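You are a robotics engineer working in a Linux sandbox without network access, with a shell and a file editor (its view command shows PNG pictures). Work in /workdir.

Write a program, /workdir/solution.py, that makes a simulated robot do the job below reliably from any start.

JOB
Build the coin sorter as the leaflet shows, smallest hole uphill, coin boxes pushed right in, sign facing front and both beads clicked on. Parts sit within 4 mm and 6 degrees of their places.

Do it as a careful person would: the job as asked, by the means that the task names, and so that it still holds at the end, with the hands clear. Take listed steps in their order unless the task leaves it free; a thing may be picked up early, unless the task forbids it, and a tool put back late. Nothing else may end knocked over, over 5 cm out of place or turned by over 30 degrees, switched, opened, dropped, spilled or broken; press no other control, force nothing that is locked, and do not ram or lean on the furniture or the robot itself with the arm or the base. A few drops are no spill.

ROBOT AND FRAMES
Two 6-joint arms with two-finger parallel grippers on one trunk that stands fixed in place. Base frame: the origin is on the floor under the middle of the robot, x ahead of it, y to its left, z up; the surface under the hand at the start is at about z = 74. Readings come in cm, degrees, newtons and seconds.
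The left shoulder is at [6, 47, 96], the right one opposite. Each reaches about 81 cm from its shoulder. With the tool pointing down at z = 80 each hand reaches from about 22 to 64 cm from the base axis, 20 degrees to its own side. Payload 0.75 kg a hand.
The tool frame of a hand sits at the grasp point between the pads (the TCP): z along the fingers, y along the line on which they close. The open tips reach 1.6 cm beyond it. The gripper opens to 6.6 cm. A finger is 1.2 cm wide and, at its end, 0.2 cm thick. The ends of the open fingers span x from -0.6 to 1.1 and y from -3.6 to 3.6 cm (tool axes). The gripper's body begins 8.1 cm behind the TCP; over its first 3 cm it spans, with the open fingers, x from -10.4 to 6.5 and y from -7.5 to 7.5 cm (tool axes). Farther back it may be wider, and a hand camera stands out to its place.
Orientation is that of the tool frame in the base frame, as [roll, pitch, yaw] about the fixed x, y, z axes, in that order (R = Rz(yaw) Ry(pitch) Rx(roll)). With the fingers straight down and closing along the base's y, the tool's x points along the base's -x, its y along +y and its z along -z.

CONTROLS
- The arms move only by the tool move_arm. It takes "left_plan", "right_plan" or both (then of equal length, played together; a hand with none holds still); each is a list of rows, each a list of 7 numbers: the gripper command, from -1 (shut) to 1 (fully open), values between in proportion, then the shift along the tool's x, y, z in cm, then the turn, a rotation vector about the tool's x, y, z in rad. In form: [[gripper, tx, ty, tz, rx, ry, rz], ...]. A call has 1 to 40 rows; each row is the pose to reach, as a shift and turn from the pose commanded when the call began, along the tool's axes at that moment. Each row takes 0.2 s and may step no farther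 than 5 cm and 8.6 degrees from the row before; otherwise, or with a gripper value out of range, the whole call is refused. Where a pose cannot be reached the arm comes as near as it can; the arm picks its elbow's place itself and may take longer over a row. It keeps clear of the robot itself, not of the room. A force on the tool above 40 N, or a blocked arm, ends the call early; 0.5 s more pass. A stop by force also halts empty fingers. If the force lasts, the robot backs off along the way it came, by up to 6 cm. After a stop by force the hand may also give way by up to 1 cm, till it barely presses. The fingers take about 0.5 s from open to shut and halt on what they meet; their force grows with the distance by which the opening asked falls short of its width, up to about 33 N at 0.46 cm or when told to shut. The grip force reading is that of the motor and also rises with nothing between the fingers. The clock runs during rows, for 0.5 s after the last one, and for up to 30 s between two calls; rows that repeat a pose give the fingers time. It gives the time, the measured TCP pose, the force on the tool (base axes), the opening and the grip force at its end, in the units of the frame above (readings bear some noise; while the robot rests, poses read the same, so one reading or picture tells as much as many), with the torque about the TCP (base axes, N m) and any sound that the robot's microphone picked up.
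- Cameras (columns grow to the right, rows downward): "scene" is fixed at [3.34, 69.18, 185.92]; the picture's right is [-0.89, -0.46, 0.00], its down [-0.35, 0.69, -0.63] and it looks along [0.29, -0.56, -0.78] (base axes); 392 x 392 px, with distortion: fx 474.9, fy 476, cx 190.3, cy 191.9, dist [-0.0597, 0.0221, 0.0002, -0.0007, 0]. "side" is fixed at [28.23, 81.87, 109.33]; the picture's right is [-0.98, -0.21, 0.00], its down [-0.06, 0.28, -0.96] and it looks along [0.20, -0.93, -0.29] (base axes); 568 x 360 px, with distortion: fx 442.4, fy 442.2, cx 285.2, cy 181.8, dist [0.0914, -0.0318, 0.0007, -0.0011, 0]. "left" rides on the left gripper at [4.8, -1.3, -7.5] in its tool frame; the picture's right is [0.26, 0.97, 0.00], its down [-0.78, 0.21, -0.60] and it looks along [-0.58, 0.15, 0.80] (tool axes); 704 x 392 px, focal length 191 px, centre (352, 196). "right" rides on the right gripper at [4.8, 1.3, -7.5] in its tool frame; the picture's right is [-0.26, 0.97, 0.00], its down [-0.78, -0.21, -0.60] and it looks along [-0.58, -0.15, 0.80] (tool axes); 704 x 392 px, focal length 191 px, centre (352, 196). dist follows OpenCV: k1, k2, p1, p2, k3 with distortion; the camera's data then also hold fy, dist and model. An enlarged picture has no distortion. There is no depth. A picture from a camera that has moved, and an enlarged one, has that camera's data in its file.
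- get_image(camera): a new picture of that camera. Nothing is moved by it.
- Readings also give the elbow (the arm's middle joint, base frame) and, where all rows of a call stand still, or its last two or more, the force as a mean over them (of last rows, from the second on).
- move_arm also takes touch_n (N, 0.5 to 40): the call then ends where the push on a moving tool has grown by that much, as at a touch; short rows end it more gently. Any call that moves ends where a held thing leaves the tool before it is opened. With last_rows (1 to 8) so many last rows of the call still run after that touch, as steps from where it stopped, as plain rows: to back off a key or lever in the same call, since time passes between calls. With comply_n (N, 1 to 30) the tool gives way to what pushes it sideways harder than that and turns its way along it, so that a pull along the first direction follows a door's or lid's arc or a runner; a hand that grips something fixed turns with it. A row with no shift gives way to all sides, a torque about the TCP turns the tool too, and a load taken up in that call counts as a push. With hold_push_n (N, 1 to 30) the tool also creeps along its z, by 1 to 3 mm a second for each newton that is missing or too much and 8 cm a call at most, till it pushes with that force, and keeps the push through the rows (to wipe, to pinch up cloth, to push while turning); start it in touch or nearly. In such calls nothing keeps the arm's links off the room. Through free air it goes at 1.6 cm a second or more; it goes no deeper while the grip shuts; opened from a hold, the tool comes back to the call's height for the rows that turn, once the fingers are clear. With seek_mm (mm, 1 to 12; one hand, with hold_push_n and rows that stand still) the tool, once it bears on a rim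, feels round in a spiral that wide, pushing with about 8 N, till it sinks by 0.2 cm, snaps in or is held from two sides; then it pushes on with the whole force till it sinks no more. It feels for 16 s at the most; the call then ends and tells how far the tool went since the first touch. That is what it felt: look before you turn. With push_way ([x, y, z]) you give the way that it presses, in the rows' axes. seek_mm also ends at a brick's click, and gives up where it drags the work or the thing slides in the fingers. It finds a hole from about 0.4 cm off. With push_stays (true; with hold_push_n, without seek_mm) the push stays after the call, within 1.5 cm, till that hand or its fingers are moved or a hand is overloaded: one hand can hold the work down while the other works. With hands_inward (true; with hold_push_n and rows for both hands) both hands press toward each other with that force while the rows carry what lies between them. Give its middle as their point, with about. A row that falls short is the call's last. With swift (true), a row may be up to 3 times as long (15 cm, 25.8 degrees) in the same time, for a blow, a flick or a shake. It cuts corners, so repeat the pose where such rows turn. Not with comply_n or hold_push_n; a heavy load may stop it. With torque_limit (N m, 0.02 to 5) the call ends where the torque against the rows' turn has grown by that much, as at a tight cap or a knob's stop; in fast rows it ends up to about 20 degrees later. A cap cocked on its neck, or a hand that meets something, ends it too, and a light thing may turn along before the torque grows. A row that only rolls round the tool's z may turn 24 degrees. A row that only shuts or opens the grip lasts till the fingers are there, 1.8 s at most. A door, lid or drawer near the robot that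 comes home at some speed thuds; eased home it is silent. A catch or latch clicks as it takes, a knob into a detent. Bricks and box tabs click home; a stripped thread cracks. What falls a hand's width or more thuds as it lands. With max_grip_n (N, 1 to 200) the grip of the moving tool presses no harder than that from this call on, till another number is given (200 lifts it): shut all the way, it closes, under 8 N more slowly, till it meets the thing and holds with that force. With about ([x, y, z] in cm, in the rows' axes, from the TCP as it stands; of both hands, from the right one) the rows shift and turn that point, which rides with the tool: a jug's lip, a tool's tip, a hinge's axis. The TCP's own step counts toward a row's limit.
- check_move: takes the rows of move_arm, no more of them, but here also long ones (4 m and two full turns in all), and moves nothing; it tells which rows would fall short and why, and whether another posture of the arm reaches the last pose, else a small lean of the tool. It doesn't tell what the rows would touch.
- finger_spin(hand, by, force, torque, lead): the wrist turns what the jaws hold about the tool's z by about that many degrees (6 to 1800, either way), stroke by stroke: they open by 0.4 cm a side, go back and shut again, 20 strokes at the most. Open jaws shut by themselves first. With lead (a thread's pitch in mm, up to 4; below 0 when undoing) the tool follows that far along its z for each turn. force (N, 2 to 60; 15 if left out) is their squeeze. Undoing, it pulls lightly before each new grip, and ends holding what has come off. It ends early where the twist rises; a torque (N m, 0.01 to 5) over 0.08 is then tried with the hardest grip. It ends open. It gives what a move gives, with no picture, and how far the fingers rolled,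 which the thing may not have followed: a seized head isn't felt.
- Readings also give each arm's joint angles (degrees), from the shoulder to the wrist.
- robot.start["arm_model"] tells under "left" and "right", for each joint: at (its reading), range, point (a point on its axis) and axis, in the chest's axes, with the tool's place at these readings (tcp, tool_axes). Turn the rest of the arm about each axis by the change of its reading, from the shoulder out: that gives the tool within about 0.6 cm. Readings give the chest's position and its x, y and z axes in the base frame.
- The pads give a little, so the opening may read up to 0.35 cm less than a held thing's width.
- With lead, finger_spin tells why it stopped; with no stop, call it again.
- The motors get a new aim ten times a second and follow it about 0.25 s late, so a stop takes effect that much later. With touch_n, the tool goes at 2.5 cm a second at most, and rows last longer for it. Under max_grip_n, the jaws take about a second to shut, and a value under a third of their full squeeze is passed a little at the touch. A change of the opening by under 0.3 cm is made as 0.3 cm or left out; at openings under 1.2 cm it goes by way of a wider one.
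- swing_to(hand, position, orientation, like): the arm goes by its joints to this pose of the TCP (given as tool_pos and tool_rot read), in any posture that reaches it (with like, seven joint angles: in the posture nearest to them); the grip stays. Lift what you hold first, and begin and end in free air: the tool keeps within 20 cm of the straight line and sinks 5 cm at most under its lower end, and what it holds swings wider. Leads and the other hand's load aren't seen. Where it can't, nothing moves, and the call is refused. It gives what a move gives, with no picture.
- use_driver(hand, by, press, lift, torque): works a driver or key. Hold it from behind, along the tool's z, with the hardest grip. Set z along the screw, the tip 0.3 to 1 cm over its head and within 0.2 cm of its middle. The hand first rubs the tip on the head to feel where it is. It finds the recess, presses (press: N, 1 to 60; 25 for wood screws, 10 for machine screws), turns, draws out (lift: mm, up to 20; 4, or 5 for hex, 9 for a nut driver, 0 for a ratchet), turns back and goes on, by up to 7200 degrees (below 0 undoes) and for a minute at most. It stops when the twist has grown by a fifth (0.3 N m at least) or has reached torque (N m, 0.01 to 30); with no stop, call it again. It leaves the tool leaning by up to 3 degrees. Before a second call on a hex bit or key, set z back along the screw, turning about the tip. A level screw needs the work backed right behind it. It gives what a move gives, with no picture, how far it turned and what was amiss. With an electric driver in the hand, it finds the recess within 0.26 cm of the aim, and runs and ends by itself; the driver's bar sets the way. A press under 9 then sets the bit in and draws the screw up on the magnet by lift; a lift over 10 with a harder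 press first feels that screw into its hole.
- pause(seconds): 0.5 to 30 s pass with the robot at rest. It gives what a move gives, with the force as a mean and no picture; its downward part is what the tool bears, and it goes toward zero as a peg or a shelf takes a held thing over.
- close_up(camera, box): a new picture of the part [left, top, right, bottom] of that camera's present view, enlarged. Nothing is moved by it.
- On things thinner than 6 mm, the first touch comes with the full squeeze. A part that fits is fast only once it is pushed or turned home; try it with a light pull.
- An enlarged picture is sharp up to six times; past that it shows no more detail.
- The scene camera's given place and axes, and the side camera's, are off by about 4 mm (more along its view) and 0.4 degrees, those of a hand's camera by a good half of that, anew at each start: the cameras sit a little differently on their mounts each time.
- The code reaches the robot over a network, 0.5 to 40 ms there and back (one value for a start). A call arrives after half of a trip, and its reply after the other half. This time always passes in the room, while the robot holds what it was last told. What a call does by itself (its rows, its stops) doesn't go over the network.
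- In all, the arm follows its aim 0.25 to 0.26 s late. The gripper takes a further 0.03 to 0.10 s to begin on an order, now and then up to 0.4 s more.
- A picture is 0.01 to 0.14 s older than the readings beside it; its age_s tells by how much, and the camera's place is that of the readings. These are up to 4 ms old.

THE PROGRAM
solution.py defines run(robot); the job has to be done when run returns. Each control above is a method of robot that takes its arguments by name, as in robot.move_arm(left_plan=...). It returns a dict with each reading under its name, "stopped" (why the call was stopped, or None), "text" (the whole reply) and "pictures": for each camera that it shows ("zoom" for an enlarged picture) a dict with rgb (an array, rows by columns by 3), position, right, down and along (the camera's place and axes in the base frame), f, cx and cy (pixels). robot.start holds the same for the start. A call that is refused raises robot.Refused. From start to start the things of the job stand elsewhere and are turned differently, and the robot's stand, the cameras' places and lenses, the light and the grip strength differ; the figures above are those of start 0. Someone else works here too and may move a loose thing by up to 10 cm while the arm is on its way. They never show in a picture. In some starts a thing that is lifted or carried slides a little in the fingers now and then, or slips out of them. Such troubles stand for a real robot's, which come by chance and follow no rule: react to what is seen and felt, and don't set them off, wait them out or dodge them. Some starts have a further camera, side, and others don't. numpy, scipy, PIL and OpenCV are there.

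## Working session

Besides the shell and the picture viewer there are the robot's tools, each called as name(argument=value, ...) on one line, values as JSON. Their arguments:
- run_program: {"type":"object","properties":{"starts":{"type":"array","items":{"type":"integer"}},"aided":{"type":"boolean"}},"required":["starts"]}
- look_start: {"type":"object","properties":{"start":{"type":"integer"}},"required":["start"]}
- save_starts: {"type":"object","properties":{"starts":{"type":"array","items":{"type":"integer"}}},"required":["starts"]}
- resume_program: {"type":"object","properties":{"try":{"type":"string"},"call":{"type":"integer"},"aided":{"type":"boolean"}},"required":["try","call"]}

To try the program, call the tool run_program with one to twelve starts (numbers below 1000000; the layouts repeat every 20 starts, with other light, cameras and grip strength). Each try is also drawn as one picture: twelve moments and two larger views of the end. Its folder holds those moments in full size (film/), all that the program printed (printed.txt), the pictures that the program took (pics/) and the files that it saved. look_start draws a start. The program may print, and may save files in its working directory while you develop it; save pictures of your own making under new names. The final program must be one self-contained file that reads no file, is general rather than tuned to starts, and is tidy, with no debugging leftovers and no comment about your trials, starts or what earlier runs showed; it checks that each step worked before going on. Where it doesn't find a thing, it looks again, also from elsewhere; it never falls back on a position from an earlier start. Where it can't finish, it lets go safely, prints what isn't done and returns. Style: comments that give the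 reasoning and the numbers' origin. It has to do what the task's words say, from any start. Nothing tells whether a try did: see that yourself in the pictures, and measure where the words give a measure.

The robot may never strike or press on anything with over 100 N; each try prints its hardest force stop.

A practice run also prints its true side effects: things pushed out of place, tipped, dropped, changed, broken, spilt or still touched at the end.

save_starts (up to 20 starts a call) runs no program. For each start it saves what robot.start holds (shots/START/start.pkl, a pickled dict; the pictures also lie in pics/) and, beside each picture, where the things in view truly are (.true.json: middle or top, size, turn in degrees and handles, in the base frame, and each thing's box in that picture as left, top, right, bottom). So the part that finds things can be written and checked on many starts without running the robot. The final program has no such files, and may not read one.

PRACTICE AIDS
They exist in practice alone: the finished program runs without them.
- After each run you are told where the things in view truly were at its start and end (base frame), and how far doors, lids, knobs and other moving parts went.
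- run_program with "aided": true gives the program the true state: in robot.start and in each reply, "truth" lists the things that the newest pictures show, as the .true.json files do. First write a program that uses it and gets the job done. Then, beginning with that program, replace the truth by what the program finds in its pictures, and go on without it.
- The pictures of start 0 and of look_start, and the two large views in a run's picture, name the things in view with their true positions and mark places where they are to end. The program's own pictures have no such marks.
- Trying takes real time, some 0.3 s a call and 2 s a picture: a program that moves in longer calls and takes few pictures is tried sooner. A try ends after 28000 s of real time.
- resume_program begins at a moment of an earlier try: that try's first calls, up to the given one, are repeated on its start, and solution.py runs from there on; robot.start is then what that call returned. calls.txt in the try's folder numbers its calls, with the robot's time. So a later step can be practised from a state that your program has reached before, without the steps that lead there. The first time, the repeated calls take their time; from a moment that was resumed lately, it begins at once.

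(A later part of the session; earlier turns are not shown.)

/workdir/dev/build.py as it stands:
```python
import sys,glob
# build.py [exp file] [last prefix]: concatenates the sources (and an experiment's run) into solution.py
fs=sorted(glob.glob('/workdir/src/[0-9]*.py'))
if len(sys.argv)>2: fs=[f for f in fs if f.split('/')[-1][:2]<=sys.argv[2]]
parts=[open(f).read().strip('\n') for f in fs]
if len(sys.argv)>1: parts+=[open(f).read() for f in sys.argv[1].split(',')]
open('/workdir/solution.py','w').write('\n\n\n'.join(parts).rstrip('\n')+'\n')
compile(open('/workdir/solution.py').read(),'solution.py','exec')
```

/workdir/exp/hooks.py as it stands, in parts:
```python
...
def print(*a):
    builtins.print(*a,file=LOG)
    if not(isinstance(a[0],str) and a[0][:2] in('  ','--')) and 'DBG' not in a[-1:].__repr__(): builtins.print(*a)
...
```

View /workdir/pics/b.png

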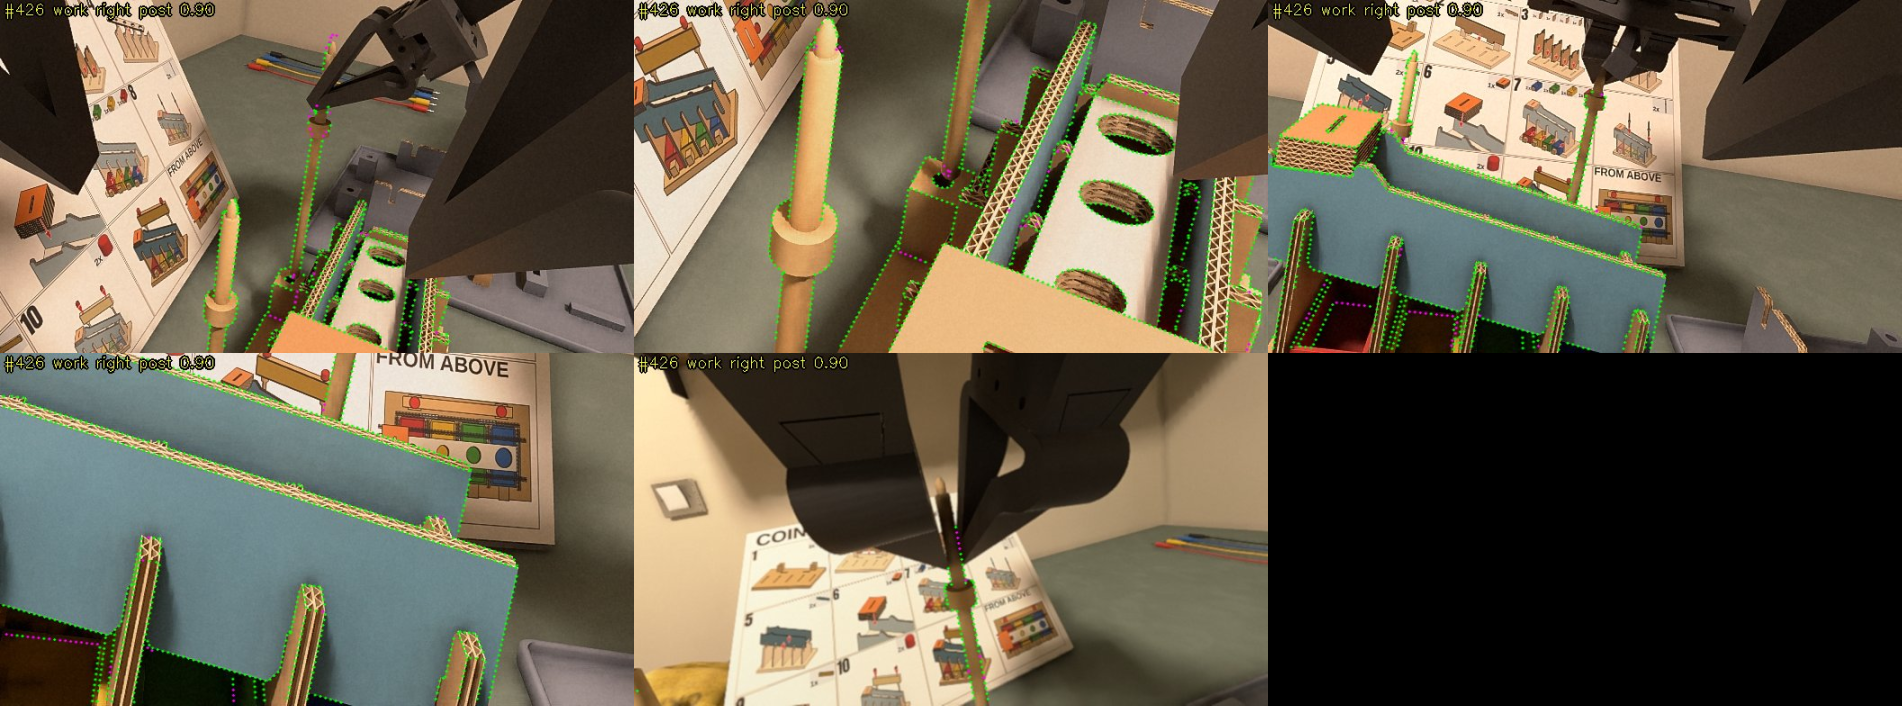

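View /workdir/pics/a.png

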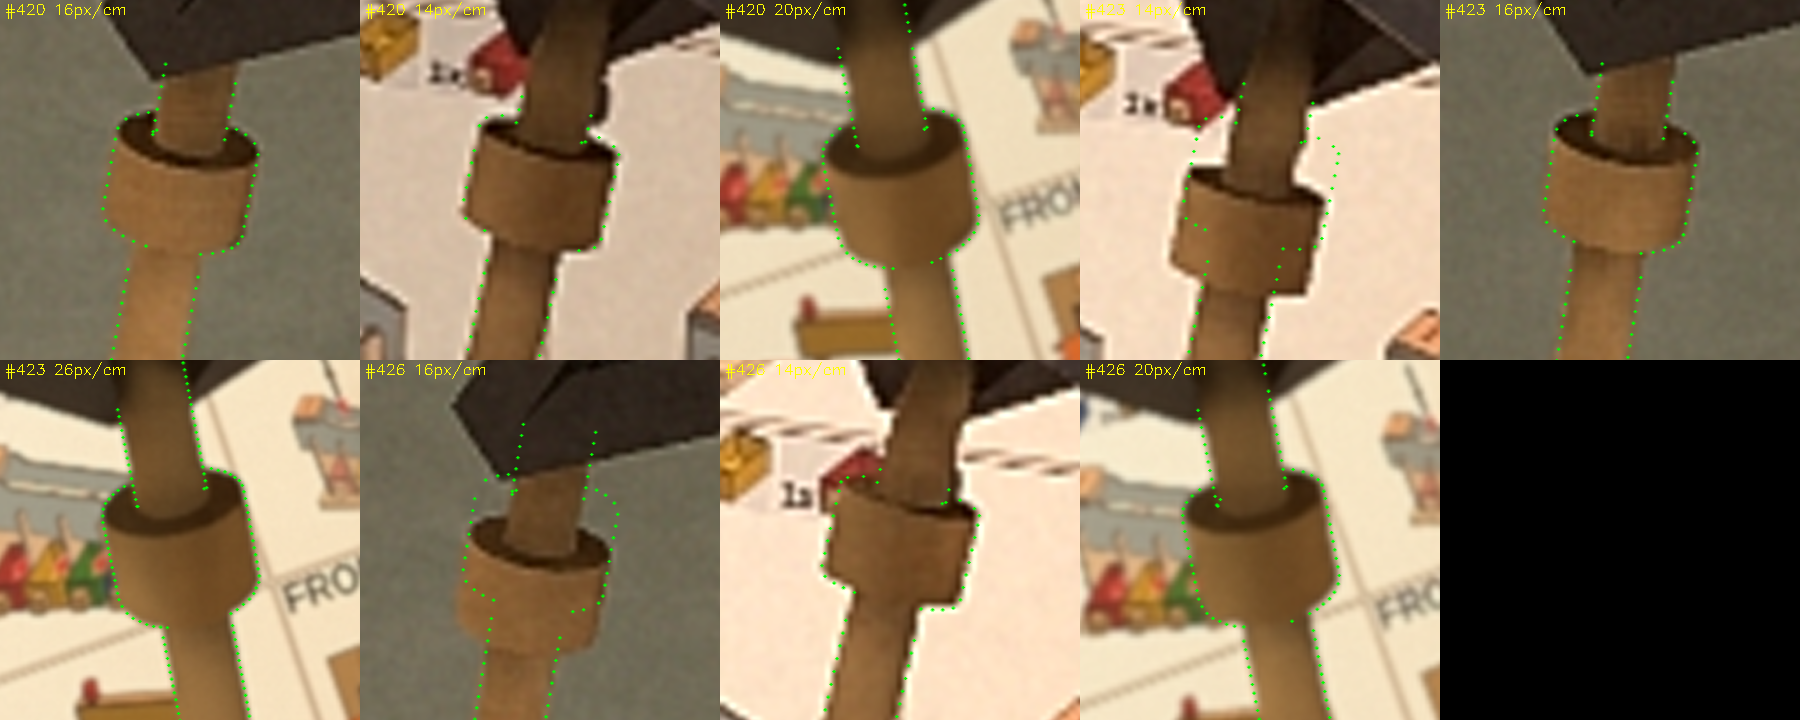

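```bash
cd /workdir && grep -n "checkpoint" runs/042_start14/log.txt | sed -n 22,26p; sed -n 1,3p runs/042_start14/calls.txt | cut -c1-200; python3 - <<'EOF'
import ast,numpy as np
np.set_printoptions(precision=2,suppress=True,linewidth=200)
rows=[ast.literal_eval(l) for l in open('/workdir/runs/042_start14/moves.txt')]
rows=[r for r in rows if r[0]=='right']
last=None
for r in rows:
    q0,goal,q,aim=map(np.array,r[5:9])
    if r[3]=='right post' and last is not None: print(r[1],r[4],'crept',q0-last,'move',goal-q0,'miss',goal-q,'trail',np.array(r[11]))
    last=q
EOF
```

```text
772:-- checkpoint 1185 clock 2118 cpu 315
883:-- checkpoint 1437 clock 2483 cpu 403
930:-- checkpoint 1518 clock 2628 cpu 430
1008:-- checkpoint 1657 clock 2870 cpu 482
1 1.8 s move_arm
2 1.8 s get_image
3 2.9 s move_arm
970 9 crept [ 0.08 -0.01 -0.2  -0.46 -0.09  0.53] move [ 0.12 -5.28 -3.55 -7.28  4.75 10.38] miss [-0.19  0.15  0.15  0.72  0.11 -0.75] trail [ 0.07 -0.52  0.25 -0.17 -0.25  0.29]
973 57 crept [0. 0. 0. 0. 0. 0.] move [ 42.02  12.23 -21.36 -94.35  -1.39 154.22] miss [-0.01  0.23 -0.57  0.86  0.31 -0.99] trail [ 0.07 -0.52  0.25 -0.17 -0.25  0.29]
983 3 crept [-0.11  0.23  0.11  0.3  -0.09 -0.11] move [-0.59  1.11 -0.17  0.69 -0.8  -0.88] miss [-0.09  0.1  -0.04 -0.37  0.13  0.38] trail [ 0.06 -0.33 -0.2   0.53  0.   -0.51]
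992 1 crept [-0.04  0.26 -0.32 -0.05 -0.08  0.12] move [-0.28  0.05  0.58 -0.55 -0.69  0.38] miss [-0.02 -0.16  0.21 -0.07 -0.21  0.13] trail [ 0.01 -0.28 -0.22  0.34  0.07 -0.31]
993 2 crept [0. 0. 0. 0. 0. 0.] move [ 0.    0.36  0.86 -0.91 -1.01  1.33] miss [0.06 0.35 0.23 0.35 0.18 0.23] trail [ 0.   -0.36 -0.13  0.31 -0.03 -0.26]
994 1 crept [0. 0. 0. 0. 0. 0.] move [ 0.03 -0.34 -0.64  1.46  1.25 -1.36] miss [ 0.11 -0.27  0.24 -0.46  0.07  0.3 ] trail [ 0.   -0.36 -0.13  0.31 -0.03 -0.26]
1003 1 crept [-0.06 -0.38 -0.38  0.11  0.15 -0.11] move [ 0.57 -0.39  2.3  -3.03 -1.58  3.42] miss [-0.06 -0.04  0.17 -0.12 -0.13  0.43] trail [ 0.06 -0.49 -0.01  0.08  0.01 -0.11]
1004 3 crept [0. 0. 0. 0. 0. 0.] move [-0.03  0.5   0.8  -1.04 -0.88  1.72] miss [-0.05  0.2   0.35 -0.02 -0.01  0.64] trail [ 0.03 -0.51  0.07  0.02 -0.05  0.08]
1005 2 crept [0. 0. 0. 0. 0. 0.] move [-0.09 -0.52 -0.49  1.19  1.   -1.06] miss [-0.06  0.09  0.16 -0.12  0.01 -0.04] trail [ 0.03 -0.51  0.07  0.02 -0.05  0.08]
1014 2 crept [-0.05 -0.41 -0.25  0.17  0.12 -0.12] move [-0.19  0.67  1.54 -3.02 -1.82  1.5 ] miss [-0.04 -0.08 -0.11  0.07  0.11 -0.19] trail [ 0.01 -0.47  0.15 -0.04 -0.04  0.07]
1015 2 crept [0. 0. 0. 0. 0. 0.] move [-0.01  0.49  0.48 -0.9  -0.57  1.18] miss [0.02 0.37 0.2  0.39 0.02 0.16] trail [-0.02 -0.5   0.1  -0.01  0.01 -0.02]
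1016 2 crept [0. 0. 0. 0. 0. 0.] move [ 0.14 -0.61 -0.2   1.48  0.96 -1.3 ] miss [-0.02  0.16 -0.18  0.66  0.13 -0.44] trail [-0.02 -0.5   0.1  -0.01  0.01 -0.02]
1025 1 crept [ 0.07 -0.37 -0.42  0.49  0.43 -0.33] move [ 0.33  0.17  1.43 -1.52 -1.    1.9 ] miss [ 0.   -0.02 -0.08  0.25  0.04 -0.16] trail [-0.03 -0.42  0.01  0.32  0.07 -0.24]
1026 1 crept [0. 0. 0. 0. 0. 0.] move [ 0.01 -0.02 -0.08  0.25  0.03 -0.15] miss [ 0.03 -0.01  0.28 -0.12 -0.06  0.17] trail [-0.02 -0.43 -0.03  0.44  0.09 -0.31]
1027 1 crept [0. 0. 0. 0. 0. 0.] move [ 0.03 -0.01  0.28 -0.12 -0.06  0.17] miss [ 0.02 -0.06  0.36 -0.44 -0.11  0.34] trail [-0.02 -0.43  0.1   0.38  0.09 -0.23]
1028 1 crept [0. 0. 0. 0. 0. 0.] move [ 0.02 -0.06  0.35 -0.44 -0.11  0.34] miss [ 0.03  0.01  0.16 -0.47 -0.07  0.37] trail [-0.02 -0.43  0.26  0.18  0.04 -0.08]
1029 1 crept [0. 0. 0. 0. 0. 0.] move [ 0.03  0.01  0.16 -0.47 -0.07  0.37] miss [ 0.   -0.   -0.34  0.49  0.16 -0.59] trail [-0.02 -0.43  0.33 -0.03  0.01  0.09]
1030 1 crept [0. 0. 0. 0. 0. 0.] move [ 0.   -0.   -0.34  0.49  0.16 -0.59] miss [ 0.04  0.02 -0.12 -0.16 -0.1   0.09] trail [-0.02 -0.43  0.18  0.19  0.08 -0.18]
1031 1 crept [0. 0. 0. 0. 0. 0.] move [ 0.04  0.02 -0.12 -0.16 -0.1   0.09] miss [-0.02  0.08  0.27 -0.18 -0.08  0.08] trail [-0.02 -0.43  0.12  0.12  0.03 -0.14]
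1032 1 crept [0. 0. 0. 0. 0. 0.] move [-0.02  0.08  0.27 -0.18 -0.09  0.08] miss [-0.02  0.09 -0.45  0.19  0.11 -0.2 ] trail [-0.02 -0.43  0.24  0.04 -0.   -0.1 ]
1033 1 crept [0. 0. 0. 0. 0. 0.] move [-0.02  0.09 -0.45  0.19  0.11 -0.19] miss [ 0.01  0.08 -0.24 -0.31 -0.03  0.43] trail [-0.02 -0.39  0.04  0.13  0.04 -0.19]
1034 1 crept [0. 0. 0. 0. 0. 0.] move [ 0.01  0.08 -0.24 -0.31 -0.03  0.43] miss [ 0.05 -0.16  0.4  -0.28 -0.04  0.51] trail [-0.02 -0.35 -0.07 -0.01  0.03  0.  ]
1035 1 crept [0. 0. 0. 0. 0. 0.] move [ 0.05 -0.16  0.4  -0.28 -0.05  0.51] miss [ 0.02 -0.1  -0.1   0.36  0.1  -0.48] trail [-0.02 -0.43  0.12 -0.14  0.03  0.23]
1036 1 crept [0. 0. 0. 0. 0. 0.] move [ 0.02 -0.1  -0.09  0.36  0.1  -0.48] miss [-0.01  0.08 -0.07 -0.01 -0.31 -0.13] trail [-0.02 -0.47  0.07  0.02  0.08  0.01]
1037 3 crept [0. 0. 0. 0. 0. 0.] move [ 0.03  0.67  0.5  -1.01 -0.96  1.26] miss [-0.05  0.22  0.18  0.44 -0.11  0.  ] trail [-0.02 -0.43  0.04  0.01 -0.07 -0.05]
1038 2 crept [0. 0. 0. 0. 0. 0.] move [-0.26 -0.33 -0.97  1.94  0.73 -2.19] miss [-0.12 -0.12  0.19  0.42 -0.15 -0.17] trail [-0.02 -0.43  0.04  0.01 -0.07 -0.05]
1047 1 crept [-0.15 -0.41 -0.33  0.27  0.13 -0.19] move [ 0.3   0.26  1.23 -3.05 -0.81  2.74] miss [ 0.13 -0.03  0.14 -0.84 -0.16  0.77] trail [-0.08 -0.5   0.14  0.22 -0.14 -0.14]
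1048 1 crept [0. 0. 0. 0. 0. 0.] move [ 0.14 -0.03  0.15 -0.84 -0.15  0.78] miss [ 0.1  -0.12 -0.16  0.34  0.35 -0.1 ] trail [-0.02 -0.51  0.2  -0.16 -0.21  0.21]
1049 1 crept [0. 0. 0. 0. 0. 0.] move [ 0.1  -0.12 -0.16  0.34  0.35 -0.09] miss [ 0.05  0.12 -0.16  0.33  0.18 -0.2 ] trail [ 0.03 -0.56  0.13 -0.   -0.05  0.17]
1050 1 crept [0. 0. 0. 0. 0. 0.] move [ 0.05  0.12 -0.17  0.33  0.18 -0.2 ] miss [-0.11  0.02  0.01  0.2   0.   -0.46] trail [ 0.05 -0.51  0.05  0.15  0.03  0.08]
1051 1 crept [0. 0. 0. 0. 0. 0.] move [-0.11  0.02  0.01  0.2   0.   -0.46] miss [ 0.01  0.03  0.05 -0.37  0.02  0.2 ] trail [-0.   -0.5   0.06  0.24  0.03 -0.13]
1052 1 crept [0. 0. 0. 0. 0. 0.] move [ 0.01  0.03  0.05 -0.37  0.02  0.19] miss [ 0.    0.   -0.14 -0.12 -0.05  0.17] trail [ 0.   -0.5   0.06  0.07  0.03 -0.04]
1053 1 crept [0. 0. 0. 0. 0. 0.] move [ 0.01  0.   -0.14 -0.12 -0.05  0.17] miss [ 0.02  0.    0.09 -0.05 -0.06  0.05] trail [ 0.   -0.5  -0.    0.02  0.03  0.04]
1054 3 crept [0. 0. 0. 0. 0. 0.] move [ 0.07  0.61  0.67 -1.12 -0.67  1.56] miss [ 0.05  0.12  0.02 -0.22  0.04  0.1 ] trail [ 0.   -0.5   0.04 -0.01  0.    0.06]
1055 4 crept [0. 0. 0. 0. 0. 0.] move [ 0.12  0.95  0.71 -1.65 -0.7   2.11] miss [ 0.06  0.7   0.3   0.92  0.18 -0.22] trail [ 0.   -0.45  0.04 -0.1   0.02  0.1 ]
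1064 2 crept [ 0.05  0.05 -0.01 -0.21  0.05  0.07] move [ 0.27 -1.    1.03 -1.    0.3   1.48] miss [ 0.07  0.04  0.04  0.25 -0.06 -0.02] trail [ 0.   -0.45  0.04 -0.1   0.02  0.1 ]
1073 1 crept [ 0.03 -0.39  0.31 -0.09  0.03  0.1 ] move [-0.07 -0.07  0.6  -0.16 -0.62  0.24] miss [ 0.05  0.06 -0.07  0.37 -0.1  -0.63] trail [ 0.04 -0.44  0.06  0.03 -0.01  0.09]
1074 1 crept [0. 0. 0. 0. 0. 0.] move [ 0.05  0.06 -0.07  0.37 -0.1  -0.62] miss [-0.11 -0.06 -0.1   0.45  0.14 -0.54] trail [ 0.06 -0.41  0.03  0.19 -0.06 -0.19]
1075 1 crept [0. 0. 0. 0. 0. 0.] move [-0.11 -0.06 -0.1   0.45  0.14 -0.54] miss [-0.04 -0.03  0.12 -0.14  0.01  0.08] trail [ 0.01 -0.44 -0.02  0.39  0.01 -0.43]
1076 1 crept [0. 0. 0. 0. 0. 0.] move [-0.04 -0.03  0.12 -0.14  0.    0.08] miss [ 0.15 -0.02 -0.08 -0.58 -0.06  0.55] trail [-0.01 -0.45  0.04  0.33  0.01 -0.4 ]
1077 1 crept [0. 0. 0. 0. 0. 0.] move [ 0.15 -0.02 -0.08 -0.58 -0.06  0.55] miss [-0.12  0.08  0.12  0.05 -0.12  0.27] trail [ 0.06 -0.45  0.    0.07  0.01 -0.15]
1078 3 crept [0. 0. 0. 0. 0. 0.] move [-0.08  0.72  0.67 -1.16 -0.67  1.91] miss [-0.07  0.18  0.05  0.67  0.2  -0.4 ] trail [ 0.01 -0.45  0.06  0.09 -0.04 -0.03]
1079 2 crept [0. 0. 0. 0. 0. 0.] move [-0.02 -0.53 -0.93  2.36  1.08 -2.62] miss [ 0.07 -0.1  -0.09  0.55  0.33 -0.47] trail [ 0.01 -0.45  0.06  0.09 -0.04 -0.03]
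1088 1 crept [ 0.02 -0.37 -0.36  0.55  0.34 -0.53] move [ 0.28  1.3  -0.11 -2.12  0.04  2.03] miss [ 0.1  -0.05  0.11 -0.15 -0.15  0.1 ] trail [ 0.01 -0.5   0.01  0.37  0.12 -0.26]
1089 1 crept [0. 0. 0. 0. 0. 0.] move [ 0.11 -0.05  0.11 -0.15 -0.14  0.1 ] miss [ 0.   -0.02  0.08 -0.2   0.03  0.2 ] trail [ 0.05 -0.52  0.06  0.3   0.06 -0.22]
1090 3 crept [0. 0. 0. 0. 0. 0.] move [ 0.04  0.64  0.6  -1.38 -0.49  1.83] miss [-0.01  0.32  0.21  0.14  0.11  0.09] trail [ 0.05 -0.53  0.1   0.21  0.07 -0.13]
1091 2 crept [0. 0. 0. 0. 0. 0.] move [ 0.   -0.9   0.12  1.43  0.74 -1.67] miss [-0.09  0.22 -0.2   0.22 -0.15 -0.32] trail [ 0.05 -0.53  0.1   0.21  0.07 -0.13]
1100 1 crept [ 0.03 -0.42  0.25  0.19  0.03 -0.22] move [ 0.18 -0.04  1.43 -2.83 -0.87  2.71] miss [-0.02 -0.02  0.32 -0.58 -0.41  0.56] trail [ 0.05 -0.42 -0.01  0.32 -0.01 -0.29]
1101 3 crept [0. 0. 0. 0. 0. 0.] move [ 0.03  0.65  0.84 -1.86 -0.87  2.28] miss [-0.01  0.16  0.3  -0.15 -0.    0.34] trail [ 0.05 -0.42  0.14  0.06 -0.19 -0.04]
1102 4 crept [0. 0. 0. 0. 0. 0.] move [ 0.05  1.06  0.9  -1.79 -0.55  2.55] miss [ 0.04  0.93  0.35  0.95  0.23 -0.14] trail [ 0.05 -0.35  0.26 -0.   -0.19  0.1 ]
1111 3 crept [ 0.01 -0.    0.14 -0.45 -0.18  0.17] move [ 0.75  0.55 -1.2  -1.24  3.22  3.11] miss [ 0.01 -0.09 -0.21 -0.23  0.2   0.24] trail [ 0.05 -0.35  0.26 -0.   -0.19  0.1 ]
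1120 1 crept [ 0.1   0.26 -0.37 -0.2   0.21  0.2 ] move [-0.65 -0.18  0.74 -1.27 -1.13  0.71] miss [-0.17 -0.14  0.08  0.32 -0.16 -0.36] trail [ 0.05 -0.4   0.15 -0.11 -0.09  0.22]
1121 1 crept [0. 0. 0. 0. 0. 0.] move [-0.17 -0.14  0.09  0.31 -0.16 -0.34] miss [-0.12 -0.04 -0.01  0.15 -0.21 -0.19] trail [-0.03 -0.46  0.19  0.03 -0.16  0.06]
1122 3 crept [0. 0. 0. 0. 0. 0.] move [-0.1   0.7   0.42 -1.12 -0.45  1.63] miss [ 0.08  0.62 -0.06  0.68  0.24 -0.09] trail [-0.08 -0.48  0.18  0.1  -0.26 -0.03]
1123 1 crept [0. 0. 0. 0. 0. 0.] move [ 0.33 -0.42 -0.52  2.3   0.81 -2.24] miss [ 0.08  0.02  0.17 -0.39  0.08  0.27] trail [-0.08 -0.48  0.18  0.1  -0.26 -0.03]
1132 1 crept [ 0.05 -0.41 -0.21 -0.02  0.12  0.01] move [ 0.74  0.51  1.16 -2.77  0.3   3.4 ] miss [ 0.22  0.07 -0.11 -0.18  0.21  0.34] trail [-0.04 -0.47  0.27 -0.1  -0.22  0.11]
1133 1 crept [0. 0. 0. 0. 0. 0.] move [ 0.23  0.08 -0.1  -0.19  0.23  0.39] miss [ 0.07  0.03  0.03 -0.12  0.08  0.24] trail [ 0.06 -0.44  0.22 -0.18 -0.12  0.26]
1134 3 crept [0. 0. 0. 0. 0. 0.] move [ 0.1   0.76  0.45 -1.37 -0.15  2.07] miss [0.1  0.42 0.1  0.4  0.14 0.08] trail [ 0.09 -0.42  0.23 -0.23 -0.09  0.37]
1135 3 crept [0. 0. 0. 0. 0. 0.] move [-0.27 -1.71 -1.4   4.25  0.69 -5.78] miss [-0.01  0.05 -0.07 -0.22 -0.08 -0.23] trail [ 0.09 -0.42  0.23 -0.23 -0.09  0.37]
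1139 3 crept [-0.1  -0.22 -0.19 -0.08 -0.08  0.03] move [ 0.18  0.72 -0.65  0.2   0.89 -0.19] miss [-0.03  0.07 -0.46  0.19  0.3  -0.49] trail [ 0.09 -0.42  0.23 -0.23 -0.09  0.37]
1150 3 crept [-0.01  0.25 -0.25 -0.14 -0.08  0.04] move [ 0.18  0.89  1.92 -4.48 -0.29  4.72] miss [-0.02 -0.14  0.24 -0.04 -0.07  0.19] trail [ 0.07 -0.37 -0.14 -0.08  0.15 -0.03]
1159 1 crept [ 0.03  0.21  0.15  0.1  -0.14 -0.16] move [ 0.04 -0.18  0.03 -0.45  0.08  0.2 ] miss [-0.02 -0.16  0.03 -0.08 -0.32 -0.02] trail [ 0.06 -0.44 -0.02 -0.1   0.12  0.07]
1160 1 crept [0. 0. 0. 0. 0. 0.] move [-0.02 -0.16  0.03 -0.08 -0.32 -0.01] miss [-0.01  0.03  0.1   0.17 -0.17 -0.26] trail [ 0.06 -0.51 -0.02 -0.14 -0.03  0.06]
1161 1 crept [0. 0. 0. 0. 0. 0.] move [-0.01  0.03  0.1   0.17 -0.17 -0.26] miss [-0.02  0.07 -0.06  0.15  0.08 -0.04] trail [ 0.06 -0.5  -0.02 -0.06 -0.1  -0.06]
1162 3 crept [0. 0. 0. 0. 0. 0.] move [ 0.    0.81  0.36 -1.1  -0.11  1.74] miss [-0.03  0.11 -0.02 -0.03  0.37  0.18] trail [ 0.06 -0.5  -0.05  0.01 -0.07 -0.07]
1163 4 crept [0. 0. 0. 0. 0. 0.] move [-0.01  1.09  0.47 -1.65  0.15  2.47] miss [-0.01  0.14 -0.21  0.36 -0.02 -0.43] trail [ 0.06 -0.45 -0.06 -0.    0.08 -0.  ]
1164 3 crept [0. 0. 0. 0. 0. 0.] move [ 0.02  1.15  0.23 -1.27 -0.21  1.84] miss [-0.04  0.07  0.21 -0.4  -0.15  0.39] trail [ 0.06 -0.4  -0.14  0.14  0.07 -0.17]
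1165 4 crept [0. 0. 0. 0. 0. 0.] move [-0.02  1.1   0.59 -2.03 -0.32  2.63] miss [-0.02  0.07  0.13  0.03  0.08  0.04] trail [ 0.06 -0.37 -0.06 -0.02  0.01 -0.02]
1175 1 crept [ 0.02  0.08  0.03 -0.38  0.01 -0.2 ] move [0. 0. 0. 0. 0. 0.] miss [ 0.01  0.03 -0.06  0.18 -0.01 -0.14] trail [ 0.06 -0.34 -0.   -0.01  0.04 -0.  ]
```

```bash
cd /workdir; ls; wc -l src/*; cat dev/b.sh; cat dev/final.py
```

```text
dev
exp
pics
runs
shots
solution.py
src
start0
tr.py
tr2.py
   180 src/10_geom.py
   156 src/20_shapes.py
   413 src/30_vision.py
    62 src/40_chain.py
   242 src/45_arm.py
   170 src/48_kit.py
   340 src/50_scene.py
   171 src/60_steps.py
   539 src/70_work.py
     9 src/90_run.py
     7 src/head.txt
  2289 total
#!/bin/bash
# b.sh EXP UPTO [RUNDIR CALL]
cd /workdir; echo "UPTO=$2" > exp/_st.py
if [ -n "$3" ]; then d=$(ls -d runs/$3*); python3 - $d $4 >> exp/_st.py <<'PY'
import sys,json,glob
d,n=sys.argv[1],int(sys.argv[2]); st=d.split('_')[1]
print('STATE=',repr(json.load(open(d+'/state%04d.json'%n)))); print('START0=',repr(json.load(open(sorted(glob.glob('runs/*_%s/start.json'%st))[-1]))))
PY
fi
python3 dev/build.py exp/hooks.py,exp/_st.py,exp/$1.py 85
# final.py: concatenates the sources without the development lines into solution.py
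import glob,re,ast
head=open('/workdir/src/head.txt').read().strip('\n')
parts=[open(f).read().strip('\n') for f in sorted(glob.glob('/workdir/src/[0-9]*.py'))]
text=head+'\n'+'\n\n\n'.join(parts)+'\n'
text=''.join(l for l in text.splitlines(True) if not re.match(r'\s*(dbg\(|self\.report\(|checkpoint\()',l))
ast.parse(text); assert not re.search(r'dbg|report|checkpoint|\btw\(',text)
open('/workdir/solution.py','w').write(text)
for n,l in enumerate(text.split('\n'),1):
    if len(l)>120: print('long',n,len(l),l.strip()[:70])
names=set(re.findall(r'^\s*(?:def|class) (\w+)',text,re.M))|set(re.findall(r'\b([A-Z][A-Z_]+)\b',text))|set(re.findall(r'self\.(\w+)',text))
print('used once:',[n for n in names if len(re.findall(r'\b%s\b'%n,text))<2], len(text.split('\n')),'lines')
```

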